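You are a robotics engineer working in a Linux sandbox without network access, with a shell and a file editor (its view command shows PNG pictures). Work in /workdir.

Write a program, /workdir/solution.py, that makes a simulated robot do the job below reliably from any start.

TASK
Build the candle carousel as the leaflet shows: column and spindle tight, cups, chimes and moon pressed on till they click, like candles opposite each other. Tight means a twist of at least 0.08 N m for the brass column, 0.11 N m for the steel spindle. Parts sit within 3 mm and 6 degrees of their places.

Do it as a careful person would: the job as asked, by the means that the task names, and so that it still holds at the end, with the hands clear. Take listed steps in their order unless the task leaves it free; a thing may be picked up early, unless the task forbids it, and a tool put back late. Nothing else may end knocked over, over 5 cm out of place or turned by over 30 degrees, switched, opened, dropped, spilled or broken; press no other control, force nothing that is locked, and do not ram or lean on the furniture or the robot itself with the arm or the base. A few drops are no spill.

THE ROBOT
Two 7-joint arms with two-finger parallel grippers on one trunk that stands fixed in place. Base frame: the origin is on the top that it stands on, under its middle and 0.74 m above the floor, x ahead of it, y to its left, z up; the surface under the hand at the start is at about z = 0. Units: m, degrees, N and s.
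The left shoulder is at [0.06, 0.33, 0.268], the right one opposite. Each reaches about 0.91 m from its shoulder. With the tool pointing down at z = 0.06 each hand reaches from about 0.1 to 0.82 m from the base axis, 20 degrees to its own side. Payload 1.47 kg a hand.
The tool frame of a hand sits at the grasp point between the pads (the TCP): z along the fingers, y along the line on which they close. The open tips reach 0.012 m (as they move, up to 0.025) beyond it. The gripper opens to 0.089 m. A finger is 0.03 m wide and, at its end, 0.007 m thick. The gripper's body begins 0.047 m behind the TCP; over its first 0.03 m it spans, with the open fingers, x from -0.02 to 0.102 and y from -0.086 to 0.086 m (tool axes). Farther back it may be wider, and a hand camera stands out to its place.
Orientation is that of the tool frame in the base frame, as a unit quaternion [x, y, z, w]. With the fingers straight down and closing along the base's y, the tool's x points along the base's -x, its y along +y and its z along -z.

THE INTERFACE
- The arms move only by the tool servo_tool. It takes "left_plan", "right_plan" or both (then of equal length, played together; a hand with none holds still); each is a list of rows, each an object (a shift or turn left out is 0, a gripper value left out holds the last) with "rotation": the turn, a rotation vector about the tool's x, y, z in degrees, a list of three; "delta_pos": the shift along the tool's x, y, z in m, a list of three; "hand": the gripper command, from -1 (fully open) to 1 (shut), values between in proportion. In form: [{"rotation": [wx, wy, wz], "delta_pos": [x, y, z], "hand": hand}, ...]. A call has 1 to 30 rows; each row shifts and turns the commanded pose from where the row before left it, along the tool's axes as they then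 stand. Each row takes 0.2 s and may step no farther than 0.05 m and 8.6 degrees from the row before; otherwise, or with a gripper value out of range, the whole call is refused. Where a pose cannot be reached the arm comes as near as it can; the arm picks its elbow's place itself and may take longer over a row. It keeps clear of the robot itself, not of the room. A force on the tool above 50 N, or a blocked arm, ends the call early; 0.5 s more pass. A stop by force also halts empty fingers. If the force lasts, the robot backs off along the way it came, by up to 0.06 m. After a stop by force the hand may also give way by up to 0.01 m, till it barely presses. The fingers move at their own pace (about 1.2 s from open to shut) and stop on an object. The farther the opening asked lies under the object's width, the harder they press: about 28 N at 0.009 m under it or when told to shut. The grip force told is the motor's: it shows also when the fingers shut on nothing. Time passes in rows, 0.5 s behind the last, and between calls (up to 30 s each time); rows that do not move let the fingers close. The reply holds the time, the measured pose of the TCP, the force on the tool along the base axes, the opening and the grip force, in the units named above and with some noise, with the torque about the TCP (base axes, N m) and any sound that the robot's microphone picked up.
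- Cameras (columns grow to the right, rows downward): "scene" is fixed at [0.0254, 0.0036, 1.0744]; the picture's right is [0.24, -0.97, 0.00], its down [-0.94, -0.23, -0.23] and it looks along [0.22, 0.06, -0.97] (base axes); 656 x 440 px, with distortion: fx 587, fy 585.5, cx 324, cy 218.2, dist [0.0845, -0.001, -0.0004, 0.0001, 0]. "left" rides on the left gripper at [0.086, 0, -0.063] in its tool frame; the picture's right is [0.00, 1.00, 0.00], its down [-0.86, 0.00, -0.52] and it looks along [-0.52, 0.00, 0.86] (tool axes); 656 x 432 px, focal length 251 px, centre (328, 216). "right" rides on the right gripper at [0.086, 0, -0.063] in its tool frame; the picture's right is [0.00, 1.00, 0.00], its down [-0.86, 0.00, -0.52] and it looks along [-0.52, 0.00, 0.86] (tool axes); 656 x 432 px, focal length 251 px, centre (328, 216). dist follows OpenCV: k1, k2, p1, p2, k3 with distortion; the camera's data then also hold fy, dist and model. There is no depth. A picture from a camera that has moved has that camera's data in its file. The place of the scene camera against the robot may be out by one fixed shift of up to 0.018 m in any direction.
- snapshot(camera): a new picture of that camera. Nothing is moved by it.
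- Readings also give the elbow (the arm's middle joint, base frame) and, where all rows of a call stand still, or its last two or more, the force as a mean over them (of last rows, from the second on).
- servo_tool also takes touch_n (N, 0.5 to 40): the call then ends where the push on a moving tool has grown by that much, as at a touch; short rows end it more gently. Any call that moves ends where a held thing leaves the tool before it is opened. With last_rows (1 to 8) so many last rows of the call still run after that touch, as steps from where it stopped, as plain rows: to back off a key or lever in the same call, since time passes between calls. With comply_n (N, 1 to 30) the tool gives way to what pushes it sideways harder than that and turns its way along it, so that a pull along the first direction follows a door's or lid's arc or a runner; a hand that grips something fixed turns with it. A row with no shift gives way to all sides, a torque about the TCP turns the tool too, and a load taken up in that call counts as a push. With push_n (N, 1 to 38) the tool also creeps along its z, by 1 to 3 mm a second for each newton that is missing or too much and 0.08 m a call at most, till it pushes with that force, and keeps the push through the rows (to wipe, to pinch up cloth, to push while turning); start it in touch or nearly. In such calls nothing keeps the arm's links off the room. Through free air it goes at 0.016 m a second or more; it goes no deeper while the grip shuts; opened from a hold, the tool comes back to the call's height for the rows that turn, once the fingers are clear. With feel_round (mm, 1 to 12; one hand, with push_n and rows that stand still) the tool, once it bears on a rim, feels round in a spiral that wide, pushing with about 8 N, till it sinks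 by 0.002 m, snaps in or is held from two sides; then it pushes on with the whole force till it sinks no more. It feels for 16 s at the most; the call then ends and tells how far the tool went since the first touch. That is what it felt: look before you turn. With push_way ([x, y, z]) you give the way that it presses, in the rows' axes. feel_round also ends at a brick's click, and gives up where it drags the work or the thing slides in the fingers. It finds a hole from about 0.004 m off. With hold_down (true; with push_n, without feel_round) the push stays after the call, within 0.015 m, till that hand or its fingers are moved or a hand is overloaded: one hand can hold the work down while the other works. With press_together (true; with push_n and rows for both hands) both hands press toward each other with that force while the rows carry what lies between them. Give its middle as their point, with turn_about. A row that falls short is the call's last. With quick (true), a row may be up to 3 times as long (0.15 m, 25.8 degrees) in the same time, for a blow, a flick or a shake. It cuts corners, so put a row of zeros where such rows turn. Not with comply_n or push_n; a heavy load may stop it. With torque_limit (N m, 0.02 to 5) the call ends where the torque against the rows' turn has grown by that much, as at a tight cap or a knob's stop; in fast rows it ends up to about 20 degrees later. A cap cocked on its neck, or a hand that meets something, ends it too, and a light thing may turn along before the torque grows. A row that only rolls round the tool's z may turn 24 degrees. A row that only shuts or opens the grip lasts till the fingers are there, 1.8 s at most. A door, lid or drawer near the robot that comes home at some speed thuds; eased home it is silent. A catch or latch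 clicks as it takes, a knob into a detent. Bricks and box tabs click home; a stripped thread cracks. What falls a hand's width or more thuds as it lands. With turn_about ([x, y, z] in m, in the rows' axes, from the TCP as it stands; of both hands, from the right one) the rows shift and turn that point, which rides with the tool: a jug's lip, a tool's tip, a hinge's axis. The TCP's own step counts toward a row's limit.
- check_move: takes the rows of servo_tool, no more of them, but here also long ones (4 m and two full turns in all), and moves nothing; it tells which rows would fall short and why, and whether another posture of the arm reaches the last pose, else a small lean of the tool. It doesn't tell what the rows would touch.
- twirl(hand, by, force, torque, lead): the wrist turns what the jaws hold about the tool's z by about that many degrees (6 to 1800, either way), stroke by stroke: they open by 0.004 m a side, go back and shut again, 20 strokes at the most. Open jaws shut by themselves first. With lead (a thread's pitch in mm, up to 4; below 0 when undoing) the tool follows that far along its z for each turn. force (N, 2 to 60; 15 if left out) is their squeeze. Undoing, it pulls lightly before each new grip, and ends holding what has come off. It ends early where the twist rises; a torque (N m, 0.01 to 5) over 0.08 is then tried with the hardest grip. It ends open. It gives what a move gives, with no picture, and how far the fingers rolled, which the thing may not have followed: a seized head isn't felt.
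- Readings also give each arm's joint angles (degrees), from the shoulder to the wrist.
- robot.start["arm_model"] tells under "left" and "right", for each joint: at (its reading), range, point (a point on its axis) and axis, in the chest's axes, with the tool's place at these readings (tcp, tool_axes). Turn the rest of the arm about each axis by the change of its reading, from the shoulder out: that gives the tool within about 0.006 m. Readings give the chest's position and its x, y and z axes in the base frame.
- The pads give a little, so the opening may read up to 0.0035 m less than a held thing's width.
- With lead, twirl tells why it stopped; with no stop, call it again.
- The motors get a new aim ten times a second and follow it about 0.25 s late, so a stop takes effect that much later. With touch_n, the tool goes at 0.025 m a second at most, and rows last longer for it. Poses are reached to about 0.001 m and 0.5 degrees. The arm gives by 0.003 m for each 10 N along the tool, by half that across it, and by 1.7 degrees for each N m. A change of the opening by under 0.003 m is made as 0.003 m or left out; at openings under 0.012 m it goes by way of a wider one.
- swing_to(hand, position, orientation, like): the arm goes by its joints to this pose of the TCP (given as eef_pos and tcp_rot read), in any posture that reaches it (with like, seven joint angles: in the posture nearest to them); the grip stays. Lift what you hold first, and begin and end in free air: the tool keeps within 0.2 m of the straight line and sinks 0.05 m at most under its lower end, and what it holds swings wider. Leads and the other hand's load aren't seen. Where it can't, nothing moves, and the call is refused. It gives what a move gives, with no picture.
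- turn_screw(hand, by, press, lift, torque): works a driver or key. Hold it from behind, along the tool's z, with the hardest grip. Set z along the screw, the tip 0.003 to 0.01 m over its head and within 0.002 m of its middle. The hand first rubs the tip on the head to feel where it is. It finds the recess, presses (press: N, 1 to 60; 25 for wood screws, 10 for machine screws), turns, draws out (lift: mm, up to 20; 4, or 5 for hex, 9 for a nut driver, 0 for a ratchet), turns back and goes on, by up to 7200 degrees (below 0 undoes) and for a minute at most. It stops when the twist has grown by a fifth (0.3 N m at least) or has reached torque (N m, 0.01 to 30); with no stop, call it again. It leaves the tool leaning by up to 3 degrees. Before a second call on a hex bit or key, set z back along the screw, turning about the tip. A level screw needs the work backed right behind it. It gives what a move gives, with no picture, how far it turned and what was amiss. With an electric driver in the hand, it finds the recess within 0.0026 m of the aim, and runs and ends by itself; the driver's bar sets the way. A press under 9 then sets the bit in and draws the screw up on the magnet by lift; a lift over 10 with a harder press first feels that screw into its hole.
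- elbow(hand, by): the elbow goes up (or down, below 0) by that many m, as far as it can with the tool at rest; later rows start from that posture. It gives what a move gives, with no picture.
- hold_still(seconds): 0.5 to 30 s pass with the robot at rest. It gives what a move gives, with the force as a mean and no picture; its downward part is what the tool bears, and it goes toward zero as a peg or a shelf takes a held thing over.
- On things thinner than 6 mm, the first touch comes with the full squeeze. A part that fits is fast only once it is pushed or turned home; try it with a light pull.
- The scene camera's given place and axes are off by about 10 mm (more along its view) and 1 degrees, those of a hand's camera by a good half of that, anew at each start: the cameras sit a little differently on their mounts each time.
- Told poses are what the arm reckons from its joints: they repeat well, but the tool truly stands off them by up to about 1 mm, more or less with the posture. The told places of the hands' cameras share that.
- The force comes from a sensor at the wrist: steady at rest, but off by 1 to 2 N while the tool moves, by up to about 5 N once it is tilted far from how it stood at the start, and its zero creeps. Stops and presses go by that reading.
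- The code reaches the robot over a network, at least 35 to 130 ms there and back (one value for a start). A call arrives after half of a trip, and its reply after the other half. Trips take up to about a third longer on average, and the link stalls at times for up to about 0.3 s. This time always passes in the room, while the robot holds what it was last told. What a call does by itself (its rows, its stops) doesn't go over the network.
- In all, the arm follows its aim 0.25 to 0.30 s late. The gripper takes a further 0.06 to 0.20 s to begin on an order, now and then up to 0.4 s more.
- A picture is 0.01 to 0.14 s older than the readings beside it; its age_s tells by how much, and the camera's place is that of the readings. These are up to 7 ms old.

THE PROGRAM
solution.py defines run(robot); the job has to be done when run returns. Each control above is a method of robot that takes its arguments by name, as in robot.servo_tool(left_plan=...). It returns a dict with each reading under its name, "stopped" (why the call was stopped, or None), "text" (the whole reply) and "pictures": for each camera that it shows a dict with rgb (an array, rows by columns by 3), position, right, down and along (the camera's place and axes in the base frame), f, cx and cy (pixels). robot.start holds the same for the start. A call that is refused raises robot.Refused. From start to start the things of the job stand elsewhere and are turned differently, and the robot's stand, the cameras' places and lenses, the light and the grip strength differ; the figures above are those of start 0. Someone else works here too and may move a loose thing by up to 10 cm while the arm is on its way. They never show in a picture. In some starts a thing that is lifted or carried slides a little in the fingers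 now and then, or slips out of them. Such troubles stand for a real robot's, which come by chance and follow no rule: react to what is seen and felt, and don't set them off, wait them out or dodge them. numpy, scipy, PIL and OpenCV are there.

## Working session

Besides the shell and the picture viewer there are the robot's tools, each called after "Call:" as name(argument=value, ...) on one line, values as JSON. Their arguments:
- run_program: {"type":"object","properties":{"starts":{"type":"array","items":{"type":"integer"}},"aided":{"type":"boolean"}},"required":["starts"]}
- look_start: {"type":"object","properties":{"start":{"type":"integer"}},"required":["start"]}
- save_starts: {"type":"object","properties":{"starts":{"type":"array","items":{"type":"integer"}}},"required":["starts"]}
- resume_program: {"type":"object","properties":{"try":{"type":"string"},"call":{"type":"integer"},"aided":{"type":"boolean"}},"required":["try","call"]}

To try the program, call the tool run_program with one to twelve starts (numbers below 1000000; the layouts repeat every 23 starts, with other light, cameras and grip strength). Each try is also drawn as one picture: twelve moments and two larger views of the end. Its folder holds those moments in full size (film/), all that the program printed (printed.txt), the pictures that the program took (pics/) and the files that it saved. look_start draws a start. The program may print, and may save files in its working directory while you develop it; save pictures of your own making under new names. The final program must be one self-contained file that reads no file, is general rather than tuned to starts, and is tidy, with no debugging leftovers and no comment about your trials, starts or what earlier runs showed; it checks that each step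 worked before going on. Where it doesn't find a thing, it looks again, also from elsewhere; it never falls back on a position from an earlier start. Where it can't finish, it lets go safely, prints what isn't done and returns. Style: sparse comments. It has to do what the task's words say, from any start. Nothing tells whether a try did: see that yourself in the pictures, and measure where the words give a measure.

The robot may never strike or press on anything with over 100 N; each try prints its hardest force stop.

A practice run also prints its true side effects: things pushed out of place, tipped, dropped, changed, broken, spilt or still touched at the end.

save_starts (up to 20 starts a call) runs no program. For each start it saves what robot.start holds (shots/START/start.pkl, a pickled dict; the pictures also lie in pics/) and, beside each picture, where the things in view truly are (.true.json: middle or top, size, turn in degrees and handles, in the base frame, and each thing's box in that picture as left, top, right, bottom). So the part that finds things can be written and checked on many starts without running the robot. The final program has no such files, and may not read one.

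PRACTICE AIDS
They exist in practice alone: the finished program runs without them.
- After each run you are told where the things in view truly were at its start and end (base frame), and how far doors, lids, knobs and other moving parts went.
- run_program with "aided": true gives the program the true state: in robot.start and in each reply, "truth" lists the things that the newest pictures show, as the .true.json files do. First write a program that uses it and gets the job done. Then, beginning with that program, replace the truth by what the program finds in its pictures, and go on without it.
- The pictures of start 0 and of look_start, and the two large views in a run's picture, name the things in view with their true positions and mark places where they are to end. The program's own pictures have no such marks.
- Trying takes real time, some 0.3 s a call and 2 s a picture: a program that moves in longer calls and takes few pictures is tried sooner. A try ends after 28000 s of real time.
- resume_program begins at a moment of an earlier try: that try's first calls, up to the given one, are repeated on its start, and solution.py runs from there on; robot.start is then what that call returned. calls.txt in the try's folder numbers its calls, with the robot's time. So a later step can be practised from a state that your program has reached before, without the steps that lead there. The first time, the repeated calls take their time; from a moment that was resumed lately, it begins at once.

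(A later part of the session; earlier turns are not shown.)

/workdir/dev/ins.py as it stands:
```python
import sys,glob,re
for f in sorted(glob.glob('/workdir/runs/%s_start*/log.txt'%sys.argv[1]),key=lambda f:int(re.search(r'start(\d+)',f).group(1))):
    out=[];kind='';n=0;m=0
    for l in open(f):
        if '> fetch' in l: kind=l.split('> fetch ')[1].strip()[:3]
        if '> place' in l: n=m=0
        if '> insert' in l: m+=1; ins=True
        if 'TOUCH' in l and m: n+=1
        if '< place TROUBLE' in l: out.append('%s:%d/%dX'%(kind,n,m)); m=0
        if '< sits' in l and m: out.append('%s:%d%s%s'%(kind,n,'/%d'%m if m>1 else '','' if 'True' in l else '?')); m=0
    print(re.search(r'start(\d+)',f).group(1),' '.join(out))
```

```bash
cd /workdir; cat dev/src/i_scene.py dev/src/j_grasp.py dev/src/k_plan.py
```

```text
# ---------------------------------------------------------------- what is where

def slab(xs, ys, zs, spacing=400):
    return Body(Solid([block(xs, ys, zs)], spacing))


def easel(T, half):
    return Body(Solid([np.vstack([block((-1, 260), (-half, half), (0,)), block((145, 150), (-half, half), (260,))])], 30), T)


def side_wall(y):
    return Body(slab((-900, 900), (0, 500), (0, 1500)).shape, shift(y=y))


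def back_wall(x):
    return Body(slab((0, 500), (-900, 900), (0, 1500)).shape, shift(x))


def merit_of(part):
    return part.merit


def view_doubts(views, mm):
    return {view.error: doubt(mm, 0.12) for view in views}


class Part(Body):
    """A part that is fitted has a host, and a seat in the host's frame."""

    def __init__(self, kind, T, shape=None):
        super().__init__(shape or shape_of(kind), T)
        self.kind, self.merit, self.host, self.seat = kind, 0.0, None, None

    def doubt(self, mm, tilt, yaw):
        return doubt(mm, (tilt, tilt, yaw if self.shape.turned else 1e-3), shift(*self.shape.middle))


class Scene:
    def __init__(self):
        self.parts, self.boards, self.base, self.misses = [], [], None, []
        self.room = [slab((-300, 900), (-900, 900), (-50, 0)), slab((-120, 85), (-60, 60), (0, 135), 12),
                     slab((-110, 25), (-30, 30), (0, 900), 40)]
        self.wall, self.back, self.leaflet = side_wall(0.45), back_wall(0.66), easel(shift(0.46), 400)
        self.clutter = [slab((100, 550), (-500, 455), (0, 110), 60)]

    @property
    def fixtures(self):
        return [*self.room, self.wall, self.back, self.leaflet, *self.boards, *self.clutter]

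    def solids(self, *without):
        return [body for body in (*self.boards, self.leaflet, *self.parts) if body not in without]

    def fitted(self, kind):
        return [part for part in self.parts if part.kind == kind and (part.host or part is self.base)]

    def loose(self, kind):
        return [part for part in self.parts if part.kind == kind and not part.host]

    def missing(self):
        return [kind for kind, (_, count, _) in KINDS.items() if sum(part.kind == kind for part in self.parts) < count]

    def unfitted(self):
        return [kind for kind in JOINTS for _ in range(KINDS[kind][1] - len(self.fitted(kind)))]

    def carousel(self):
        return [part for part in self.parts if part.host or part is self.base]

    def level(self):
        """The height that no loose part reaches, wherever it is put."""
        return 0.018 + max([0.05] + [2 * shape_of(kind).middle[2] for kind in self.unfitted()])

    def top(self):
        return max(part.skin()[:, 2].max() for part in self.carousel())

    def floor(self, points):
        """Height of the surface under each point."""
        height = np.zeros(points.shape[:-1])
        for board in self.boards:
            height[(np.abs(apply(inv(board.T), points)[..., :2]) < (0.145, 0.12)).all(-1)] = 0.018
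        if self.base:
            height[norm(points[..., :2] - self.base.T[:2, 3]) < 0.075] = 0.014
        return height

    def openness(self, points, part):
        """How far the points lie, seen from above, from the other parts, the boards' edges and the robot."""
        rims = [body.skin() for body in (*self.solids(part), *self.room[1:])]
        rims += [circle(0.065, 0, 0.06, y) for y in (-0.33, 0.33)]
        return cKDTree(np.vstack(rims)[:, :2]).query(points[..., :2])[0]

    def seats(self, kind):
        """The places still free for a kind of part, as hosts and poses on them."""
        joint = JOINTS[kind]
        hosts = self.fitted(joint.host)
        if joint.host == "cup":
            bar = inv(self.fitted("bar")[0].T)
            hosts = [cup for cup in hosts if (np.prod(apply(bar, cup.T[:3, 3])[:2]) > 0) == (kind == "purple candle")]
        spots = [turn(EZ, bearing) @ shift(joint.radius * MM, 0, joint.level * MM) for bearing in joint.bearings]
        return [(host, spot) for host in hosts for spot in spots
                if not any(part.host is host and norm(part.seat[:3, 3] - spot[:3, 3]) < 0.006 for part in self.parts)]

    def attach(self, part, host, seat):
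        sag = turn(EY, 2.6 * (part.kind == "vane"))
        part.host, part.seat = host, seat @ sag if part.shape.turned else shift(*seat[:3, 3])
        self.parts.append(self.parts.pop(self.parts.index(part)))
        self.settle()

    def detach(self, part):
        part.host = None
        for rider in self.parts:
            if rider.host is part:
                self.detach(rider)

    def settle(self):
        for part in self.parts:
            if part.host:
                part.T = part.host.T @ part.seat

    def keep_turn(self, part):
        """Takes over how the bar or the hub is seen to be turned on its seat."""
        seen = inv(part.host.T) @ part.T if part.host else None
        if part.kind == "bar":
            part.seat = upright(part.seat[:3, 3], yaw_of(seen))
        if part.kind == "hub":
            part.seat = frame(seen[:3, :3], apply(part.seat, HUB_PIVOT) - seen[:3, :3] @ HUB_PIVOT)

    def locate_wall(self, views):
        """The side wall is where wood on the table meets paler plaster above it."""
        search, ys = Search(views, "paper"), np.arange(0.42, 0.85, 0.004)
        foot = np.stack(np.meshgrid(np.linspace(0.15, 0.7, 24), ys, [0.0]), -1)[:, :, 0]
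        steps = [search.tint(i, foot + 0.012 * EZ) - search.tint(i, foot - 0.012 * EY) for i in range(len(views))]
        steps = np.clip(np.hstack(steps), -0.3, 0.8)
        step = np.nansum(steps, 1) / (np.isfinite(steps).sum(1) + 10)
        if step.max() > 0.2:
            self.wall = side_wall(ys[step > 0.8 * step.max()].mean() - 0.018)

    def locate_base(self, views):
        search = Search(views, "black", [self.leaflet])
        base = Part("base", search.standing(shape_of("base"), (0.12, 0.52), (-0.3, 0.25))[0])
        fit([(view, base) for view in views], {base: doubt((8, 8, 0.01), 0.01)}, reaches=(6, 4, 3))
        search, yaws = Search(views, "brass"), np.arange(0, 90, 1.5)
        pins = np.array([apply(base.T @ turn(EZ, yaw + 45), circle(0.058, 0.019, n=4)) for yaw in yaws])
        glint = np.hstack([search.tint(i, pins) for i in range(len(views))])
        base.T = base.T @ turn(EZ, yaws[np.nansum(np.abs(glint - np.nanmedian(glint)).clip(max=1), 1).argmax()])
        return base

    def locate_fixtures(self, views):
        """Finds the base, the boards and the leaflet, and with them where the cameras truly sit."""
        base, pine, paper = self.locate_base(views), Search(views, "pine"), Search(views, "paper")
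        things = [Body(shape_of("board"), pine.standing(shape_of("board"), (0.2, 0.47), ys)[0])
                  for ys in ((0.03, 0.5), (-0.55, -0.05))]
        things += [Body(shape_of("leaflet"), paper.standing(shape_of("leaflet"), (0.42, 0.62), (-0.3, 0.3))[0]), base]
        doubts = {thing: doubt((10, 10, 0.2), (0.03, 0.03, 3)) for thing in things}
        doubts.update({view.mount: doubt(6, 0.7) for view in views})
        fit([(view, thing) for view in views for thing in (*things, *view.fingers)], {**doubts, **view_doubts(views, 0.3)},
            reaches=(9, 6, 4, 3, 2, 1.5), most=140)
        if min(rating(views, thing)[0] for thing in things) < 0.55:
            return False
        self.boards = [Body(Solid([block((-145, 145), (-120, 120), (0, 18))], 12), thing.T) for thing in things[:2]]
        self.leaflet, self.base, self.clutter, self.parts = easel(things[2].T, 213), base, [], [base]
        self.back = back_wall(self.leaflet.T[0, 3] + 0.185)
        return True

    def judge(self, search, kind, shape, T):
        """A part of the kind fitted to the views from T, with its merit; that is less where the fingers have missed it."""
        part, others = Part(kind, T, shape), self.solids()
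        fit([(view, part) for view in search.views], {part: part.doubt((4, 4, 2), 6, 6)}, others, (4, 2.5, 1.5), 140)
        merit, weight = rating(search.views, part, others)
        gap = abs(hovering(shape, part.T[None], self.floor)[0])
        part.merit = merit * min(1, search.parted(part, others) / 0.5) * weight / (weight + 0.2)
        part.merit += 0.03 * (tilt_of(part.T) < 8) - min(0.1, 20 * max(0, gap - 0.002))
        part.merit -= 0.1 * sum(miss.kind == kind and norm(miss.middle() - part.middle()) < 0.006
                                and angle(miss.T[:3, 2], part.T[:3, 2]) < 20 for miss in self.misses)
        return part

    def match(self, search, kinds, seed, known=None):
        """The likeliest part at the seed; one that is known already is also tried turned about."""
        tries = [(kind, *guess) for kind in kinds for guess in search.lying(kind, seed, self.floor, 2 if known else 1)]
        if known:
            tries += [(known.kind, shape_of(known.kind), T) for T in search.spun(shape_of(known.kind), known.T)]
        best = max([*(self.judge(search, *guess) for guess in tries), *[known] * bool(known)], key=merit_of, default=None)
        if best and best.merit > 0.4 and best is not known and best.shape is shape_of(best.kind):
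            over = jogged(best.T[None], best.shape.skin.mean(0), np.r_[0, 0, 0, np.pi * best.T[:3, 0]][None])[0]
            best = max(best, self.judge(search, best.kind, best.shape, over), key=merit_of)
        return best

    def taken(self, points):
        """Whether a good share of the points lies in a part that is known."""
        return any(np.mean(part.shape.depth(apply(inv(part.T), points)).min(-1) < 0.004) > 0.35
                   for part in self.parts if part is not self.base)

    def searching(self, views, material):
        return Search(views, material, [self.leaflet, self.wall, self.back, *self.room[1:]])

    def identify(self, views):
        """Looks in the views for every part that is missing."""
        def wanted(seed):
            return [kind for kind in self.missing() if material in KINDS[kind][0] and not self.taken(seed)]

        def accept(part, least):
            if part.merit > least and part.kind in self.missing() and not self.taken(part.skin()):
                self.parts.append(part)

        for material in dict.fromkeys(material for kind in self.missing() for material in KINDS[kind][0].split()):
            search, doubtful = self.searching(views, material), []
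            for seed in search.seeds(self.floor, (-0.03, self.back.T[0, 3] - 0.04), (-0.6, self.wall.T[1, 3]))[:60]:
                part = self.match(search.near(seed), wanted(seed), seed)
                if part:
                    accept(part, 0.66)
                    doubtful.append([seed, part])
            for most in (6, 3, 3):
                doubtful = sorted((pair for pair in doubtful if wanted(pair[0])), key=lambda pair: -pair[1].merit)
                for pair in doubtful[:most]:
                    seed, part = pair
                    if kinds := wanted(seed):
                        pair[1] = self.match(search.near(seed), kinds, seed, part if part.kind in kinds else None) or part
                        accept(pair[1], 0.62)
            for part in sorted((pair[1] for pair in doubtful), key=lambda part: -part.merit - 0.12 * (tilt_of(part.T) < 8)):
                accept(part, 0.38)


# ---------------------------------------------------------------- how parts are held and joined (sizes in mm)

# A part goes on its host at a level, at a radius and at one of the bearings, turned by any multiple of yaw.
# It first meets the host at the height clear over its seat, and has entered once it is lower than mouth.
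Joint = collections.namedtuple("Joint", "host level radius bearings yaw clear mouth click torque", defaults=(False, 0))
JOINTS = {
    "column": Joint("base", 14, 0, [0], 30, 10.6, 6.5, torque=0.08),
    "bar": Joint("column", 75, 0, [1.5], 90, 23.5, 10),  # Tightening the spindle drags it back by about that much.
    "spindle": Joint("column", 88.8, 0, [0], 30, 9.7, 7.6, torque=0.11),
    "chime": Joint("bar", 7.2, 41, [0, 180], 15, 11, 7, click=True),
    "cup": Joint("base", 14, 58, [45, 135, 225, 315], 15, 9.5, 6, click=True),
    "purple candle": Joint("cup", 13, 0, [0], 15, 14.5, 11),
    "white candle": Joint("cup", 13, 0, [0], 15, 14.5, 11),
    "hub": Joint("spindle", 55.4, 0, [0], 30, 17, 12.5),
    "vane": Joint("hub", 20.7, 18.8, [0, 72, 144, 216, 288], 360, 12.5, 10),
    "moon": Joint("hub", 21.7, 0, [0], 20, 11.6, 7, click=True),
}
HUB_PIVOT = np.array([0, 0, 0.0177])

# Where the fingers can close on a part: the middle, the axis (r for any radius), the width, and how far past
# the middle the tips may reach.
PINCHES = {
    "column": [((0, 0, z), "r", 17.7, (2, 5)) for z in (12, 28, 55)],
    "bar": [((0, 0, 6.7), "z", 13.5, (2, 6)), ((0, 0, 9), "y", 17.6, (0, 5)),
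            *(((x, 0, 3.4), axis, width, (0, 2.4)) for x in (-24, 24) for axis, width in (("y", 11.2), ("z", 6.7))),
            *(((x, 0, 3.4), "y", 11.2, (0, 2.4)) for x in (-42, 42))],
    "spindle": [((0, 0, z), "r", 16.1, (2, 5)) for z in (8, 25)],
    "chime": [((0, 0, 22), "r", 12.3, (2, 4.5)), ((0, 0, 2), "r", 33.5, (1, 5))],
    "cup": [((0, 0, z), "r", width, (2, 4.5)) for z, width in ((21, 19.2), (5.5, 16.9), (12, 32))],
    "candle": [((0, 0, z), "r", 12.8, (2, 4.5)) for z in (20, 45, 75)],
    "hub": [((0, 0, 28), "r", 6, (2, 4.5)), ((0, 0, 5), "r", 51.8, (2, 6))],
    "vane": [*(((x, 0, 6.75), "blade", 1.4, (-8, -4, 1)) for x in (42, 56)), ((8, 0, 6.5), "z", 13, (0, 2)),
             ((0, 0, -8.5), "x", 5.6, (1, 4)), ((0, 0, -8.5), "y", 5.8, (1, 4)), ((5.2, 0, 11), "x", 15.8, (1.8,)),
             ((5, 0, 7), "y", 5.8, (1, 4))],
    "moon": [((0, 0, 7), "r", 13.7, (2, 4.5)), ((-7, 0, 33), "y", 3.5, (0, 6))],
}

# The grasps in which a part can be fitted: middle, axis and width, the tool's lean, offset and depth, and a cost.
HOLDS = {
    "column": [((0, 0, 62), "r", 17.7, 0, 0, 11, 0)],
    "bar": [*(((0, 0, 7.5), "y", 17.6, lean, offset, depth, cost) for lean, offset, depth, cost in
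              ((0, 0, 5.5, 0), (0, 9, 5.5, 0.3), (0, -9, 5.5, 0.3), (20, -4, 2, 0.6), (-20, 4, 2, 0.6))),
            *(((x, 0, 4), "y", 11.2, 0, 0, 2.8, 1) for x in (27, -27))],
    "spindle": [((0, 0, 29), "r", 16.1, 0, 0, 11, 0)],
    "chime": [((0, 0, 22), "r", 12.3, 0, 0, 5.6, 0)],
    "cup": [((0, 0, 21), "r", 19.2, 0, 5, 6.9, 0), ((0, 0, 21), "r", 19.2, 0, 9, 6.9, 0.7)],
    "candle": [((0, 0, 83), "r", 12.8, 0, 0, 11, 0)],
    "hub": [((0, 0, 28), "r", 6, 0, 0, 5.4, 0)],
    "vane": [((5, 0, 9), "y", 5.8, 30, -9.6, 4.4, 0), ((5, 0, 9), "y", 5.8, -27, 2.9, 1.7, 0),
             *(((5.2, 0, 11), "x", 15.8, -28, offset, 1.8, 2) for offset in (0, 9, -9))],
    "moon": [((-7, 0, 30), "y", 3.5, 0, 7, 13.4, 0)],
}
CLOSING = {"x": [turn(EZ, 90)], "y": [np.eye(4)], "z": [turn(EX, 90)], "blade": [turn(EX, 118)],
           "r": [turn(EZ, a) for a in range(0, 360, 15)]}


class Grasp:
    """The tool in a part's frame; grasps of one family differ only by a turn about the part's axis."""

    def __init__(self, centre, attitude, width, offset, depth, flip, cost, family=None):
        self.centre, self.width, self.cost, self.family = np.array(centre) * MM, width * MM, cost, family
        self.wide, self.loose = max(self.width + 0.01, 0.014), max(self.width + 0.008, 0.0135)
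        place = shift(offset * MM, 0, tip_of(self.width) - depth * MM)
        self.T = shift(*self.centre) @ attitude @ place @ np.diag([flip, flip, 1, 1]) @ DOWN

    def fits(self, shape):
        """Whether the fingers can come in and close without meeting the rest of the part."""
        local = apply(inv(self.T), shape.skin)
        shut, wide = gripper_shape(round(self.width / MM + 2)), gripper_shape(round(self.wide / MM))
        return shut.depth(local).min() > 0 and min(wide.depth(local + back * EZ).min() for back in (0, 0.02)) > MM

    def doubt(self, mm, degrees):
        """A held part can slide along the pads and turn between them, and hardly otherwise."""
        return doubt((mm, 0.25, mm), (0.7, degrees, 0.7), frame(self.T[:3, :3], self.centre))


@functools.cache
def holds_of(kind):
    return [Grasp(centre, closing @ turn(EY, lean), width, offset, depth, flip, cost, (number, flip))
            for number, (centre, axis, width, lean, offset, depth, cost) in enumerate(HOLDS[kind.split()[-1]])
            for closing in CLOSING[axis] for flip in (1, -1)]


def pinches_of(part):
    """All grasps from above on the part as it lies."""
    up, grasps = part.T[2, :3], []
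    level = np.degrees(np.arctan2(up[1], up[0]))
    for centre, axis, width, depths in PINCHES[part.kind.split()[-1]]:
        spins = range(0, 180, 30) if abs(up[2]) > 0.85 else (0, -20, 20)
        for closing in [turn(EZ, level + spin) for spin in spins] if axis == "r" else CLOSING[axis]:
            for attitude in (closing @ turn(EY, lean) for lean in range(0, 360, 15)):
                if up @ attitude[:3, 2] > 0.55:
                    grasps += [Grasp(centre, attitude, width, offset, depth, flip, abs(offset) / 40 + (max(depths) - depth) / 10)
                               for offset in (-11, 0, 11) for depth in depths for flip in (1, -1)]
    return grasps


def clearance(a, b):
    """The room between two bodies."""
    return min(one.shape.depth(apply(inv(one.T), two.skin())).min() for one, two in ((a, b), (b, a)))


def cramped(spare, enough=0.005):
    return 2 * max(0, 1 - spare / enough)


def cheapest(options, tries):
    """The cheapest of the first few options, each of which begins with its cost."""
    return min(itertools.islice(options, tries), key=lambda option: option[0], default=None)


def ranked(options):
    return sorted(options, key=lambda option: option[0])


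# ---------------------------------------------------------------- choosing grasps, seats and viewpoints

PARKED = np.array([-4.0, -49, 4, 144, 3, 85, 148])


def picks(hand, part, grasps, usable):
    """The usable grasps that the hand can take on the part as it lies: cost, grasp, way and length of the run-in."""
    cell, space, options = hand.cell, Space(hand, skip=[part]), []
    resting = moved(part.T, np.clip(-hovering(part.shape, part.T[None], cell.floor)[0], 0, 0.002) * EZ)
    for grasp in grasps:
        tool = resting @ grasp.T
        if tool[2, 2] < -0.35 and (spare := space.tool(tool, grasp.width)) > 0:
            if (spare := min(spare, space.tool(tool, grasp.wide))) > 0:
                cost = grasp.cost + 2 * (1 + tool[2, 2]) + cramped(spare) / 2 + cell.luck()
                options.append((cost + abs(wrapped(yaw_of(tool @ inv(hand.T)))) / 360, grasp, tool))
    for cost, grasp, tool in (option for option in ranked(options) if usable(option[1])):
        hang = apply(tool, gripper_shape(round(grasp.width / MM)).corners)[:, 2].min() - part.skin()[:, 2].min()
        for run in (0.03, 0.1):
            start = tool @ shift(0, 0, -run)
            if space.sweep([tool, start], grasp.wide) > 0:
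                poses = [start, tool, moved(tool, 0.06 * EZ)]
                if way := space.way(poses, grasp.wide, above=cell.level() + max(0, hang), margin=0.001):
                    yield cost + way.cost, grasp, way, run
                    break


def drags(hand, part):
    """Where the shut fingertips can bear on the part to draw it into the open: cost, pose, shift and way."""
    cell, space, skin, shut = hand.cell, Space(hand, skip=[part]), part.skin(), gripper_shape(0)
    shifts = circle(0.05, 0, n=16)
    shifts = [by for by in shifts if min(space.around(part.shape, moved(part.T, s * by + 0.004 * EZ), 0) for s in (0.2, 0.6, 1)) > 0]
    options = []
    for point, yaw, lean, aside in itertools.product(part.skin(60), range(0, 360, 15), (0, 20, 35, 45), (-0.005, 0.005)):
        attitude = pointing(yaw, lean)
        tool = moved(attitude, point - apply(attitude, (0.015 if lean else 2.4 * aside, aside, tip_of(0))))
        if shut.depth(apply(inv(tool), skin)).min() > -MM and (spare := space.tool(tool, 0)) > 0:
            options.append((100 * (point[2] - skin[:, 2].min()) + lean / 40 + cramped(spare) + cell.luck(), tool))
    shifts.sort(key=lambda by: -cell.openness(skin + by, part).mean())
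    for cost, tool in ranked(options):
        for by in shifts[:4]:
            end = moved(tool, by)
            if space.sweep([tool, end, moved(end, 0.08 * EZ)], 0) > 0 and (way := space.way([tool, end], 0, margin=-MM)):
                yield cost + way.cost, tool, by, way
                break


def seatings(hand, part, grasp, grip, other_q=None):
    """The seats on which the hand can set the part in this grip: cost, host, seat and way."""
    cell, joint = hand.cell, JOINTS[part.kind]
    space, others, options = Space(hand, [part], (), other_q), cell.solids(part), []
    weights = sum(vane.seat[:2, 0] for vane in cell.fitted("vane"))
    for (host, spot), yaw in itertools.product(cell.seats(part.kind), range(0, 360, joint.yaw)):
        seat = spot @ turn(EZ, yaw)
        tool = host.T @ seat @ inv(grip)
        spare = space.tool(tool, grasp.loose)
        if spare > -0.001 and (spare := min(spare, space.tool(tool, grasp.width))) > -0.001:
            eye = apply(tool, hand.camera[:3, 3]) + 0.02 * EZ
            mouth = apply(host.T @ seat, circle(0.007, joint.clear * MM + 0.003, n=8))
            cost = cramped(spare) + 2 * hidden(eye, mouth, [o for o in others if o is not host]).mean()
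            cost += abs(wrapped(yaw_of(tool @ inv(hand.T)))) / 720
            options.append((cost + (norm(weights + seat[:2, 0]) if part.kind == "vane" else 0), host, seat, tool))
    for cost, host, seat, tool in ranked(options):
        hover = moved(tool, (joint.clear + 6) * MM * EZ)
        if way := space.way([hover, tool], grasp.loose, Body(shape_of(part.kind), grip), cell.top() + 0.008, -0.001):
            yield cost + way.cost, host, seat, way


def fitting_costs(hand, part):
    """A function that gives the cost of fitting the part from a hold, with the other hand parked; inf if it can't be."""
    costs = {}

    def cost(hold):
        if hold.family not in costs:
            costs[hold.family] = (cheapest(seatings(hand, part, hold, inv(hold.T), PARKED), 2) or [np.inf])[0]
        return costs[hold.family]

    return cost


def takeovers(kind, grasp, grip, fitting):
    """The holds that this grip leaves free for the other hand, with their costs."""
    shut, wide = (Body(gripper_shape(round(opening / MM)), inv(grip)) for opening in (grasp.width, grasp.wide))
    for hold in holds_of(kind):
        spare = np.inf if fitting(hold) < np.inf else 0
        for back, fingers in ((0, shut), (0, wide), (0.02, shut), (0.05, shut)):
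            if spare > 0.0025:
                spare = min(spare, clearance(Body(gripper_shape(round(hold.wide / MM)), hold.T @ shift(0, 0, -back)), fingers))
        if spare > 0.0025:
            yield hold.cost + cramped(spare) + fitting(hold), hold


def meetings(giver, part, grasp, grip, fitting):
    """Where the other hand can take the part over in a hold: cost, hold, the giver's pose and its way."""
    taker, load, space = giver.other, Body(shape_of(part.kind), grip), Space(giver, skip=[part])
    for cost, hold in ranked(takeovers(part.kind, grasp, grip, fitting))[:4]:
        mine, theirs = inv(grip)[:3, 2], hold.T[:3, 2]
        across = unit(theirs - mine) * giver.side
        up = unit(np.cross(across, np.cross(-mine - theirs + 1e-3 * hold.T[:3, 0], across)))
        level = frame(np.array([np.cross(across, up), across, up]))
        places = [(z / 0.1 + abs(y - 0.17 * giver.side) / 0.3 + (abs(yaw) + abs(pitch) + abs(roll)) / 70,
                   moved(turn(EZ, yaw) @ turn(EY, pitch) @ turn(EX, roll) @ level @ shift(*-hold.centre), (x, y, z)))
                  for x in (0.3, 0.38) for y in (-0.2, 0, 0.2) for z in (0.14, 0.19, 0.26, 0.34)
                  for yaw in (0, -35, 35) for pitch in (0, -35, 35) for roll in (0, -20, 20)]
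        tries = 0
        for extra, T in ranked(places):
            tool, start = T @ inv(grip), T @ hold.T @ shift(0, 0, -0.05)
            if tries > 25 or min(space.tool(tool, grasp.wide, load), space.tool(start, hold.wide)) < 0.015:
                continue
            tries += 1
            way = space.way([tool, tool @ shift(0, 0, -0.05)], grasp.wide, load)
            if way and apart(way.poses[0], tool)[0] < 0.03:
                posture = giver.arm.follow(way.postures[:1], way.poses[:2])[0, -1]
                theirs = Space(taker, [part], (), posture, grasp.width).way([start, T @ hold.T], hold.wide, margin=0.001)
                if theirs:
                    yield cost + extra + way.cost + theirs.cost, hold, tool, way._replace(postures=way.postures[:1])
                    tries += 8


def viewpoints(hand, points, distance, heading, leans, unlike, subjects):
    """Poses from which the hand's camera sees the points, from another side than the eyes in unlike; with their ways."""
    space, middle, options = Space(hand), points.mean(0), []
    others = [*hand.cell.solids(*subjects), *hand.cell.room[1:], hand.other.gripper(),
              Body(Balls(hand.other.arm.balls(hand.other.q)[0], BALL_RADIUS))]
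    for yaw, (number, lean) in itertools.product(range(0, 360, 20), enumerate(leans)):
        eye = apply(hand.facing(middle, distance, pointing(heading + yaw, lean)), hand.camera[:3, 3])
        cost = 5 * hidden(eye, points, others).mean() + abs(wrapped(yaw)) / 120 + 0.25 * number
        cost += sum(max(0, 55 - angle(eye - middle, other - middle)) / 12 for other in unlike)
        options += [(cost + 3 * (far - 1), hand.facing(middle, distance * far, pointing(heading + yaw, lean)))
                    for far in (1, 1.2, 1.5)]
    for cost, T in ranked(options):
        if space.tool(T, hand.opening) > 0.018 and (way := space.way([T], hand.opening, margin=0.014)) and way.cost < 3.5:
            yield T, way
```

```bash
cd /workdir; ls -lt dev/*.py dev/*.sh | head -30; cat dev/ev.py; cat dev/ed.py; python3 dev/ins.py 029; df -h /workdir /tmp | cat
```

```text
-rw-r--r-- 1 agent agent 2636 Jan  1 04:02 dev/t_meas.py
-rw-r--r-- 1 agent agent  632 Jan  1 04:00 dev/ins.py
-rw-r--r-- 1 agent agent 4923 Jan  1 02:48 dev/mock.py
-rw-r--r-- 1 agent agent  468 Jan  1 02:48 dev/ev.py
-rw-r--r-- 1 agent agent  399 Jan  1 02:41 dev/ed.py
-rw-r--r-- 1 agent agent 1990 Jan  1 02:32 dev/t_close.py
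-rw-r--r-- 1 agent agent 1623 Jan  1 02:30 dev/mdbg.py
-rw-r--r-- 1 agent agent 1767 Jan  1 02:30 dev/t_det.py
-rw-r--r-- 1 agent agent  426 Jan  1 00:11 dev/mock.sh
-rw-r--r-- 1 agent agent  848 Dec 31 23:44 dev/t_w.py
-rw-r--r-- 1 agent agent  313 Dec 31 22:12 dev/build.py
-rw-r--r-- 1 agent agent 1840 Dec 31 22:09 dev/diag.py
-rw-r--r-- 1 agent agent  651 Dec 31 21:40 dev/vdet2.py
-rw-r--r-- 1 agent agent  547 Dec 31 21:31 dev/vdet.py
-rw-r--r-- 1 agent agent  606 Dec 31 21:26 dev/off.py
-rw-r--r-- 1 agent agent 1930 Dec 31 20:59 dev/t_p.py
-rw-r--r-- 1 agent agent  399 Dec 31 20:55 dev/t_m.py
-rw-r--r-- 1 agent agent  230 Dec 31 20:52 dev/det.sh
-rw-r--r-- 1 agent agent  384 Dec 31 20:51 dev/t_c.py
-rw-r--r-- 1 agent agent  848 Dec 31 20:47 dev/t_r.py
-rw-r--r-- 1 agent agent 1838 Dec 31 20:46 dev/t_fix.py
-rw-r--r-- 1 agent agent  836 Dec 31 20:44 dev/t_col.py
-rw-r--r-- 1 agent agent  366 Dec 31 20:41 dev/sv.py
-rw-r--r-- 1 agent agent  653 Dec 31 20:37 dev/data.py
-rw-r--r-- 1 agent agent 8976 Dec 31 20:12 dev/dims.py
-rw-r--r-- 1 agent agent  739 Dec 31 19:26 dev/show.py
-rw-r--r-- 1 agent agent 2053 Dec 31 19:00 dev/t3.py
-rw-r--r-- 1 agent agent 1673 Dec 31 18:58 dev/t2.py
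-rw-r--r-- 1 agent agent 1225 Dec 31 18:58 dev/lib.py
-rw-r--r-- 1 agent agent 1172 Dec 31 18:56 dev/t1.py
exec(open('/workdir/dev/lib.py').read())
exec(open('/workdir/dev/ex/pk.py').read())
def out(ims,cols=4): sheet(ims,'/workdir/dev/v/a.png',cols=cols)
_load=load
def load(pat,robot=None):
    c,a,k=_load(pat,robot)
    cell=c if isinstance(c,Scene) else c.cell
    if not hasattr(cell,'back'): cell.back=back_wall(cell.leaflet.T[0,3]+0.185)
    cell.__dict__.setdefault('misses',[])
    for h in cell.hands.values(): h.__dict__.setdefault('shunned',[])
    return c,a,k
def sub(p,old,new):
    p='/workdir/dev/src/'+p+'.py'*(not p.endswith('.py')); s=open(p).read(); assert s.count(old)==1,(p,s.count(old),old); open(p,'w').write(s.replace(old,new))
def span(p,a,b,new):
    p='/workdir/dev/src/'+p+'.py'*(not p.endswith('.py')); s=open(p).read(); assert s.count(a)==1,(p,s.count(a),a); i=s.index(a); j=s.index(b,i) if b else len(s); open(p,'w').write(s[:i]+new+s[j:])
2 col:1 bar:1 spi:1 chi:1 chi:0/0X chi:1 cup:1 cup:1 cup:1 cup:1 pur:1 pur:1 whi:1 whi:1 hub:1 van:15/3X van:1 van:0/0X van:3 van:1 van:1 van:1 moo:1
3 col:4/4X
5 col:1
6 col:1 bar:1 spi:1 chi:1 chi:1 cup:1 cup:1 cup:1 cup:1 pur:1 pur:1 whi:1 whi:1 hub:1 van:1 van:1 van:1 van:1 van:5/2 moo:1
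7 col:1 bar:2 spi:1 chi:1 chi:1 cup:1 cup:1 cup:1 cup:1 pur:1 pur:1 whi:1 whi:3 hub:1 van:1? van:10/3 van:5/2 van:1 van:1 moo:1
8 col:1 bar:1 spi:2 chi:1 chi:1 cup:1 cup:1 cup:1 cup:1 pur:1 pur:1 whi:1 whi:1 hub:1 van:3 van:1 van:1 van:1 van:6/2 moo:1
9 col:1 bar:1 spi:1 chi:5/2 chi:1 cup:1 cup:1 cup:1 cup:1 pur:3/1X pur:1 whi:1 whi:1 hub:1 van:1 van:1 van:1 van:1 van:1 moo:1
10 col:1 bar:1 spi:1 chi:1 chi:1 cup:1 cup:1 cup:1 cup:1 pur:1 pur:1 whi:1 whi:1 hub:1 van:1 van:6/2 van:1 van:1 van:1 moo:1
11 col:1 bar:1 spi:1 chi:1 chi:1 cup:1 cup:1 cup:1 cup:1 pur:1 pur:1 whi:1 whi:1 hub:1 van:3 van:1 van:1 van:1 van:6/2 moo:1
12 col:1 bar:1 spi:1 chi:0/0X chi:1 chi:1 cup:1 cup:1 cup:1 cup:1 pur:2 pur:1 whi:1 whi:1 hub:1 van:1 van:1 van:1 van:5/2 van:1 moo:1
15 col:1 bar:1 spi:1 chi:1 chi:1/1X chi:1 cup:1 cup:1 cup:1 cup:1 pur:1? pur:1 whi:1 whi:1 hub:1 van:1 van:1 van:1 van:1 van:1 moo:1
16 col:1 bar:1 spi:1 chi:1 chi:1 cup:1 cup:1 cup:1 cup:1 pur:1 pur:1 whi:1 whi:1 hub:1 van:21/4X van:1 van:0/0X van:1 van:1 van:1 van:1 moo:1
Filesystem      Size  Used Avail Use% Mounted on
/dev/vda        252G  6.8G   75G   9% /
/dev/vda        252G  6.8G   75G   9% /
```

```bash
cd /workdir; cat dev/t_meas.py; cat dev/ex/dbg.py; cat dev/ex/pk.py; cat dev/build.py; ls -lt /tmp/*.py | head
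```

```text
# replays follow_slide/face/measure and compares the predicted goal with where the tool truly came to sit
exec(open('/workdir/dev/ev.py').read())
import re
def events(run='029',kinds=None,starts='*'):
    for d in sorted(glob.glob('/workdir/runs/%s_start%s'%(run,starts))):
        L=open(d+'/log.txt').read().split('\n'); pend=[]; last=None; kind=None; first=True
        for l in L:
            if '> fetch' in l: kind=l.split('> fetch ')[1].strip()
            if '> place' in l: pend=[]; side=l.split('> place ')[1][0]
            m=re.match(r'#(\d+) t\d+ > measure',l)
            if m: pend.append(int(m.group(1)))
            m=re.match(r'#\d+ t\d+   \. servo (.) \[([^\]]*)\]',l)
            if m and pend and m.group(1)==side: last=np.array(m.group(2).split(),float)*MM
            if '< insert True' in l or '< place TROUBLE' in l:
                if kinds is None or kind in kinds:
                    for i,n in enumerate(pend): yield d,n,kind,i,(last if 'True' in l else None),i==len(pend)-1
                pend=[]
def prepare(d,n):
    c,a,k=load('%s/ev/%04d_follow_slide.pkl'%(d,n)); c2,a2,k2=load('%s/ev/%04d_measure.pkl'%(d,n))
    host=c.parts[c2.parts.index(a2[2])]; high=a2[3]
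    f='%s/ev/%04d_insert.pkl'%(d,n); seat=load(f)[1][2] if os.path.exists(f) else None
    _U.cache.clear()
    return c,a[0],a[1],host,high,seat
def pads(h): 
    P=frame(h.grasp.T[:3,:3],h.grasp.centre); v=untwist(inv(P)@h.grasp.T@h.grip@P); return np.array([v[0]*1000,v[2]*1000,np.degrees(v[4])])
def bench(variants,kinds=None,run='029',show=1.3):
    R={k:[] for k in variants}
    for d,n,kind,i,last,final in events(run,kinds):
        if last is None or 'start3' in d or not os.path.exists('%s/ev/%04d_insert.pkl'%(d,n)): continue
        row=[]
        for name,f in variants.items():
            c,h,V,host,high,seat=prepare(d,n); f(c,h,V,host,high)
            G=host.T@seat@inv(h.grip); e=(G[:3,3]-last)*1000
            tilt=np.degrees(np.linalg.norm(untwist(inv(h.grip)@inv(h.grasp.T))[3:]))
            e=(host.T@seat)[:3,:3].T@e if kind=='vane' else e
            R[name].append((kind,*e,tilt)); row.append(e)
        if max(norm(e[:2]) for e in row)>show: print(d[-7:],n,kind,i,final,*[e.round(1) for e in row])
    for name,rows in R.items():
        print(name)
        for k in dict.fromkeys(r[0].split()[-1] for r in rows):
            A=np.array([r[1:] for r in rows if r[0].endswith(k)]); l=norm(A[:,:2])
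            print('   %-8s n%d'%(k,len(A)),'mean',np.median(A[:,:3],0).round(2),'lat med %.2f p90 %.2f max %.1f'%(np.median(l),np.percentile(l,90),l.max()),'z sd %.2f'%A[:,2].std(),'tilt max %.1f'%A[:,3].max())
np.set_printoptions(precision=1,suppress=True,linewidth=200)
os.makedirs('raw',exist_ok=True); os.makedirs('ev',exist_ok=True)
_LOG=open('log.txt','w',buffering=1); _R=None
def log(*a): print('#%d t%.0f'%(_R.n,_R.t),*a,file=_LOG)
_print=print
def print(*a,**k):
    _print(*a,**k)
    if not k: log('PRINT',*a)
class Rec:
    def __init__(s,robot): s.r=robot; s.Refused=robot.Refused; s.start=robot.start; s.n=0; s.t=robot.start.get('time',0); s.last=robot.start; s.truth=robot.start.get('truth'); s.seen=set()
    def __getattr__(s,name):
        def f(**k):
            if time.time()-_T0>CAP: raise TimeoutError('cap')
            try: r=getattr(s.r,name)(**k)
            except s.r.Refused as e:
                log('REFUSED',name,k.get('hand'),str(e)[:70],np.round(k.get('like',0)),'from',np.round(s.last.get(k.get('hand','')+'_joint angles',0))); raise
            s.n+=1; s.t=r.get('time',s.t)
            if name not in s.seen: s.seen.add(name); log('keys',name,list(r.keys()))
            if name=='snapshot':
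                s.truth=r.get('truth'); s.file=os.path.abspath('raw/%04d.png'%s.n); cv2.imwrite(s.file,r['pictures'][k['camera']]['rgb'][:,:,::-1],[cv2.IMWRITE_PNG_COMPRESSION,1]); log('  . snap',k['camera'])
            else:
                s.last=r; h=k.get('hand') or ('left' if 'left_plan' in k else 'right')
                extra=[l for l in r['text'].split('\n') if l and not l.startswith(('left_','right_','time','chest')) and 'joints allow' not in l]
                e=' | '.join(extra).replace('the force on the tool changed by as much as was asked','TOUCH').replace("the commanded pose now lies on the row's line, as far along as the tool got",'').replace('the commanded pose is now the measured one','=')
                q=np.array(r[h+'_joint angles'])
                log('  .',name[:5],h[0],np.array(r[h+'_eef_pos'])*1000,'F',np.array(r.get(h+'_mean force',r[h+'_contact_force'])),'Mz %.2f'%r[h+'_moment'][2],'o %.1f'%(r[h+'_opening']*1000),
                    ('q %s off %.0f'%(q.round().astype(int),np.abs(q-k['like']).max()) if 'like' in k else ''),*(['!!',e[:300]] if e else []))
            return r
        return f
NAMES={'bar':'bell bar','hub':'hub','base':'base'}
def true_of(part):
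    ts=[t for t in (_R.truth or []) if (part.kind.split()[0] in t['name'])]
    if not ts: return ''
    t=min(ts,key=lambda t:norm(np.array(t['centre'])-part.middle())); return 'TRUE d%s y%s t%s'%((part.middle()-t['centre'])*1000,t['yaw'],t['tilt'])
_vi=View.__init__
def _init(s,p,m): _vi(s,p,m); _FILES[id(s.rgb)]=_R.file
View.__init__=_init
def traced(cls,name,after=None,keep=False):
    f=getattr(cls,name)
    def g(s,*a,**k):
        if keep: dump((s,a,k),'ev/%04d_%s.pkl'%(_R.n,name))
        brief=[getattr(x,'name',None) or getattr(x,'kind',None) or (x if isinstance(x,str) else '') for x in (s,*a)]
        log('>',name,*filter(None,brief)); c=time.process_time()
        try: r=f(s,*a,**k)
        except Trouble as e: log('< %s TROUBLE'%name,e); raise
        c=time.process_time()-c
        if after: log('<',name,after(r,s,*a,**k),'cpu %.1f'%c if c>1 else '')
        return r
    setattr(cls,name,g)
def _parts(s): return ''.join('\n      %s %s m%.2f %s'%(p.kind,pr(p.T),p.merit,true_of(p)) for p in s.parts)
traced(Cell,'survey',lambda r,s:'wall %.3f missing %s'%(s.wall.T[1,3],s.missing())+_parts(s))
traced(Cell,'search',lambda r,s,*a:s.missing())
traced(Scene,'identify',lambda r,s,v:'%d views, missing %s'%(len(v),s.missing()),True)
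traced(Scene,'locate_fixtures',lambda r,s,v:r,True)
traced(Cell,'inspect',lambda r,s,p:'%d views m%.2f'%(len(r[1]),p.merit)+(' -> %s m%.2f moved %s %s'%(pr(r[0].T),r[0].merit,dv(p.T,r[0].T),true_of(r[0])) if r[0] else ' GONE %s'%pr(p.T)))
traced(Cell,'fetch',lambda r,s,k:r and r.name,True)
traced(Cell,'pick',lambda r,s,h,p,v,g,*a:'grasp %s w%.1f fam %s lean %.0f'%(g.centre*1000,g.width*1000,g.family,tilt_of(h.T@inv(DOWN))),True)
for _n in ('hand_over','set_down','drag','bring','place','recheck','find_carousel','recover','screw','approach'): traced(Cell,_n,None,_n in('place','hand_over'))
traced(Cell,'check_carousel',lambda r,s,v:'%s %s %.2f/%.2f'%(r,pr(s.base.T),*rating(v,s.base,s.solids())),True)
traced(Cell,'measure',lambda r,s,h,v,host,e:'%.2f slid %s'%(r,dv(inv(h.grasp.T),h.grip))+(' host %s %.2f'%(pr(host.T),rating([*v,*e],host,s.solids())[0]) if host else ''),True)
traced(Cell,'follow_slide',lambda r,s,h,v:'%d views slid %s'%(len(v),dv(inv(h.grasp.T),h.grip)),True)
traced(Cell,'face',lambda r,s,p,v:'%s seat yaw %.1f %.2f'%(pr(p.T),yaw_of(p.seat),rating(v,p,s.solids())[0]),True)
traced(Cell,'review',None,True); traced(Hand,'lift')
traced(Cell,'bites',lambda r,s,*a:r)
traced(Cell,'insert',lambda r,s,h,host,seat,o:'%s left %s'%(r,(h.tool[:3,3]-(host.T@seat@inv(h.grip))[:3,3])*1000),True)
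traced(Cell,'sits',lambda r,s,p,v:'%s %s %.2f %s'%(r,pr(p.T),rating(v,p,s.solids())[0],true_of(p)),True)
_travel=Hand.travel
def _tr(s,way,*a):
    c=time.process_time(); r=_travel(s,way,*a)
    if not r or time.process_time()-c>3: log('travel',s.name,r,'cpu %.1f'%(time.process_time()-c))
    return r
Hand.travel=_tr
_run=run
RESUME=STOP=None; CAP=4000; _T0=time.time(); MOST=99
def run(robot):
    global _R
    _R=Rec(robot); t=time.time(); cells=[]; init=Cell.__init__
    def made(s,r):
        s.misses=[]
        if RESUME:
            c,a,k=load(RESUME,_R); s.__dict__.update(c.__dict__)
            for h in s.hands.values(): h.cell=s; h.aim=None
            s.call('hold_still',seconds=0.5); Cell.survey=lambda s:None
        else: init(s,r)
        if STOP:
            old=Cell.fetch; Cell.fetch=lambda s,kind:old(s,kind) if kind!=STOP else 1/0
        rec=Cell.recover; n=[0]
        def counted(s):
            n[0]+=1
            if n[0]>MOST: raise TimeoutError('troubles')
            rec(s)
        Cell.recover=counted
        cells.append(s)
    Cell.__init__=made
    try: _run(_R)
    except Exception as e: print('ERR',repr(e),[(f.name,f.lineno) for f in traceback.extract_tb(e.__traceback__) if f.name not in 'fg'][-6:])
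    print('end: unfitted',len(cells[0].unfitted()),'calls',_R.n,'t %.0f wall %.0f cpu %.0f'%(_R.t,time.time()-t,time.process_time()))
import pickle,io,os,time,traceback,glob
_G=globals(); _KEYS={}
def _keyed(name):
    f=_G[name]
    def g(*a,**k):
        r=f(*a,**k); _KEYS[id(r)]=(name,a,k); return r
    _G[name]=g
_keyed('shape_of'); _keyed('gripper_shape')
class _P(pickle.Pickler):
    def persistent_id(s,o):
        if isinstance(o,type) and _G.get(o.__name__) is o and o.__module__==Cell.__module__: return ('class',o.__name__)
        if id(o) in _KEYS and isinstance(o,Solid): return ('call',)+_KEYS[id(o)]
        if type(o).__name__=='Rec': return ('robot',)
        if isinstance(o,np.ndarray) and o.ndim==3 and o.shape[0]>400 and id(o) in _FILES: return ('rgb',_FILES[id(o)])
_FILES={}
class _U(pickle.Unpickler):
    robot=None; cache={}
    def persistent_load(s,p):
        if p[0]=='class': return _G[p[1]]
        if p[0]=='call': return _G[p[1]](*p[2],**p[3])
        if p[0]=='robot': return s.robot
        if p[0]=='rgb':
            a=cv2.GaussianBlur(cv2.imread(p[1])[:,:,::-1].astype(np.float32),(0,0),0.6); _FILES[id(a)]=p[1]; return a
def dump(o,f):
    with open(f,'wb') as h: _P(h,4).dump(o)
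def load(pat,robot=None):
    u=_U(open(sorted(glob.glob(pat if pat[0]=='/' else '/workdir/runs/'+pat))[0],'rb')); u.robot=robot; return u.load()
def pr(T): return '[%.1f %.1f %.1f] y%.1f t%.1f'%(*(T[:3,3]*1000),yaw_of(T),tilt_of(T))
def dv(A,B): return '[%.1f %.1f %.1f | %.1f %.1f %.1f]'%tuple(untwist(inv(A)@B)*np.r_[[1000]*3,[57.3]*3])
def overlay(view,bodies,others=(),centre=None,half=70,scale=3):
    c=view.project(bodies[0].middle()) if centre is None else np.array(centre,float)
    o=np.round(np.clip(c,0,view.size)-half); M=np.array([[scale,0,-o[0]*scale],[0,scale,-o[1]*scale]],float)
    im=cv2.warpAffine(view.rgb[:,:,::-1].copy(),M,(int(2*half*scale),)*2,flags=cv2.INTER_CUBIC)
    im=(255*np.clip(im/255,0,1)**0.8).astype(np.uint8)
    for b in bodies:
        idx,outer=view.contour(b,list(others)+list(bodies),200)
        if len(idx)==0: continue
        _,uv,n=view.lines(b,idx)
        for p,k in zip((uv-o)*scale,outer>0.5): cv2.circle(im,(int(p[0]*8),int(p[1]*8)),7,(255,0,0) if k else (0,160,0),-1,cv2.LINE_AA,3)
    return cv2.rotate(im,cv2.ROTATE_180)
import glob,sys
src=''.join(open(f).read() for f in sorted(glob.glob('/workdir/dev/src/*.py')))
for n in sys.argv[1:]: src+='\n\n'+(n+'\n' if '=' in n else open('/workdir/dev/ex/%s.py'%n).read())
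compile(src,'solution.py','exec'); open('/workdir/solution.py','w').write(src); print(len(src.splitlines()),'lines')
-rw-r--r-- 1 agent agent 2689 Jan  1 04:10 /tmp/v2.py
-rw-r--r-- 1 agent agent 1821 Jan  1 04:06 /tmp/v.py
-rw-r--r-- 1 agent agent  377 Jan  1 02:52 /tmp/smoke.py
-rw-r--r-- 1 agent agent 2499 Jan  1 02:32 /tmp/e.py
-rw-r--r-- 1 agent agent  388 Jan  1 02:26 /tmp/a.py
-rw-r--r-- 1 agent agent 1215 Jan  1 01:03 /tmp/t.py
-rw-r--r-- 1 agent agent  461 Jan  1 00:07 /tmp/p.py
-rw-r--r-- 1 agent agent  975 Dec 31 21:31 /tmp/d1.py
```

```bash
cd /workdir; grep -v '  \. ' runs/029_start16/log.txt | grep -n -A60 'fetch.*vane' | head -110 | cut -c1-220
```

```text
339:#744 t1178 > fetch vane
340-#744 t1178 > inspect vane
341-#744 t1178 travel right False cpu 0.5
342-#744 t1178 travel right False cpu 0.6
343-#744 t1178 travel right False cpu 0.6
344-#753 t1196 < inspect 2 views m0.73 -> [25.9 -210.4 2.6] y74.9 t90.7 m0.70 moved [-0.6 -0.1 -0.4 | -2.0 0.0 -0.4] TRUE d[-0.3  0.  -0.7] y86.0 t90 cpu 2.7
345-#756 t1204 > pick right vane
346-#759 t1208 > approach right vane
347-#762 t1212 > lift right
348-#764 t1216 < pick grasp [56.   0.   6.8] w1.4 fam None lean 27 
349-#764 t1216 > hand_over right
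350-#773 t1230 > follow_slide right
351-#773 t1230 < follow_slide 2 views slid [0.1 0.4 0.3 | 0.0 0.2 -0.1] cpu 2.9
352-#775 t1234 > approach left vane
353-#780 t1240 < fetch left cpu 7.8
354-#780 t1240 > place left
355-#780 t1240 > bring left
356-#784 t1246 > check_carousel
357-#784 t1246 < check_carousel True [352.9 87.7 -1.4] y78.2 t0.3 0.91/0.74 
358-#786 t1249 travel right False cpu 1.0
359-#787 t1249 > follow_slide left
360-#787 t1249 < follow_slide 1 views slid [0.1 -0.0 0.1 | -0.3 -0.0 -0.4] 
361-#787 t1249 > measure left hub
362-#787 t1249 < measure 0.42 slid [-0.7 0.0 2.0 | -0.6 -1.4 -2.0] host [353.1 88.0 156.7] y-162.1 t0.7 0.70 
363-#787 t1249 > insert left hub
364-#822 t1295 < insert False left [-0.1  0.1 18.1] 
365-#822 t1295 travel right False cpu 0.7
366-#823 t1295 > follow_slide left
367-#823 t1295 < follow_slide 1 views slid [-0.7 0.0 2.0 | -0.6 -1.4 -2.0] 
368-#823 t1295 > measure left hub
369-#823 t1295 < measure 0.56 slid [-1.2 0.1 3.2 | -1.2 -0.7 -2.6] host [352.9 87.8 157.1] y-160.6 t0.7 0.70 
370-#823 t1295 > insert left hub
371-#869 t1355 < insert False left [-0.1  0.2 18.6] 
372-#869 t1355 travel right False cpu 1.0
373-#870 t1355 > follow_slide left
374-#870 t1355 < follow_slide 1 views slid [-1.2 0.1 3.2 | -1.2 -0.7 -2.6] 
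375-#870 t1355 > measure left hub
376-#870 t1355 < measure 0.58 slid [-1.6 0.3 4.1 | -1.6 -0.3 -3.1] host [352.8 87.6 157.5] y-160.0 t0.7 0.69 
377-#870 t1355 > insert left hub
378-#922 t1421 < insert False left [-0.1 -0.2 19.1] 
379-#922 t1421 travel right False cpu 0.8
380-#923 t1421 > follow_slide left
381-#923 t1421 < follow_slide 1 views slid [-1.6 0.3 4.1 | -1.6 -0.3 -3.1] 
382-#923 t1421 > measure left hub
383-#923 t1421 < measure 0.56 slid [-1.9 0.4 4.7 | -1.8 0.0 -3.4] host [352.6 87.4 157.6] y-160.4 t0.6 0.68 
384-#923 t1421 > insert left hub
385-#974 t1485 < insert False left [-0.6 -0.4 18.5] 
386-#974 t1485 < place TROUBLE the vane didn't go in
387-#974 t1485 PRINT Trouble: the vane didn't go in.
388-#974 t1485 > recover
389-#975 t1486 > set_down left
390-#982 t1497 > search
391-#982 t1497 < search [] 
392:#982 t1497 > fetch vane
393-#982 t1497 > inspect vane
394-#986 t1502 < inspect 2 views m0.80 -> [368.7 -238.4 19.9] y-89.8 t3.0 m0.68 moved [-0.3 0.4 0.5 | -0.7 0.3 0.4] TRUE d[1.1 0.3 5.5] y-90.0 t3 
395-#986 t1502 > pick right vane
396-#989 t1506 > approach right vane
397-#992 t1510 > lift right
398-#995 t1514 < pick grasp [5. 0. 9.] w5.8 fam (0, -1) lean 30 
399-#995 t1514 < fetch right cpu 1.2
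400-#995 t1514 > place right
401-#995 t1514 > bring right
402-#997 t1517 > check_carousel
403-#997 t1517 < check_carousel True [352.7 87.1 -1.3] y78.2 t0.3 0.81/1.00 
404-#1002 t1521 > follow_slide right
405-#1002 t1521 < follow_slide 2 views slid [-0.3 0.0 0.2 | 0.2 -0.0 -0.2] 
406-#1002 t1521 > face hub
407-#1002 t1521 < face [352.8 86.9 156.4] y-158.4 t0.9 seat yaw 123.4 0.38 
408-#1002 t1521 > measure right hub
409-#1002 t1521 < measure 0.73 slid [0.2 -0.1 1.0 | -0.2 0.3 0.0] host [353.0 87.4 156.6] y-157.9 t1.1 0.48 
410-#1002 t1521 > insert right hub
411-#1004 t1526 < insert True left [0.7 0.  0.7] 
412-#1010 t1532 > sits vane
413-#1010 t1532 < sits True [353.7 68.9 176.6] y-85.9 t3.6 0.34 TRUE d[-1.9  1.9 -0.2] y-85.0 t5 
414:#1010 t1532 > fetch vane
415-#1010 t1532 > inspect vane
416-#1015 t1538 < inspect 2 views m0.77 -> [310.8 -238.4 19.8] y-89.9 t3.0 m0.65 moved [-0.2 0.3 -0.2 | -1.3 -0.0 0.3] TRUE d[1.1 0.2 5.3] y-90.0 t3 
417-#1015 t1538 > pick right vane
418-#1018 t1541 > approach right vane
419-#1021 t1545 > lift right
420-#1024 t1550 < pick grasp [5. 0. 9.] w5.8 fam (1, 1) lean 27 
421-#1024 t1550 < fetch right cpu 1.2
422-#1024 t1550 > place right
423-#1024 t1550 > bring right
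424-#1028 t1556 > check_carousel
425-#1028 t1556 < check_carousel True [352.4 87.7 -1.3] y78.2 t0.3 0.81/1.00 
426-#1034 t1565 > follow_slide right
427-#1034 t1565 < follow_slide 2 views slid [0.4 0.0 0.0 | 0.1 -0.1 0.2] 
428-#1034 t1565 > face hub
429-#1034 t1565 < face [353.1 88.3 157.2] y41.3 t1.6 seat yaw -36.9 0.49 
430-#1034 t1565 > measure right hub
431-#1034 t1565 < measure 0.79 slid [0.0 0.1 0.1 | 0.3 -0.0 -0.0] host [352.6 88.2 157.6] y40.7 t2.8 0.42 
432-#1034 t1565 > bring right
433-#1040 t1577 > check_carousel
434-#1040 t1577 < check_carousel True [352.6 86.8 -1.2] y78.2 t0.3 0.81/0.66 
435-#1042 t1579 travel left False cpu 0.5
436-#1042 t1579 travel left False cpu 0.7
437-#1042 t1579 travel left False cpu 0.5
438-#1045 t1583 > follow_slide right
439-#1045 t1583 < follow_slide 2 views slid [0.0 0.1 0.1 | 0.3 -0.0 -0.0] 
440-#1045 t1583 > face hub
441-#1045 t1583 < face [352.9 87.7 158.0] y-156.5 t4.2 seat yaw 125.3 0.83 
442-#1045 t1583 > measure right hub
443-#1045 t1583 < measure 0.79 slid [0.2 0.0 0.4 | 0.3 -0.2 0.4] host [352.8 88.0 158.0] y-156.5 t3.1 0.83 
444-#1045 t1583 > bring right
445-#1050 t1592 > check_carousel
446-#1050 t1592 < check_carousel True [352.5 87.9 -1.2] y78.2 t0.3 0.83/1.00 
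447-#1056 t1601 > follow_slide right
448-#1056 t1601 < follow_slide 2 views slid [0.2 0.0 0.4 | 0.3 -0.2 0.4] cpu 2.7
```

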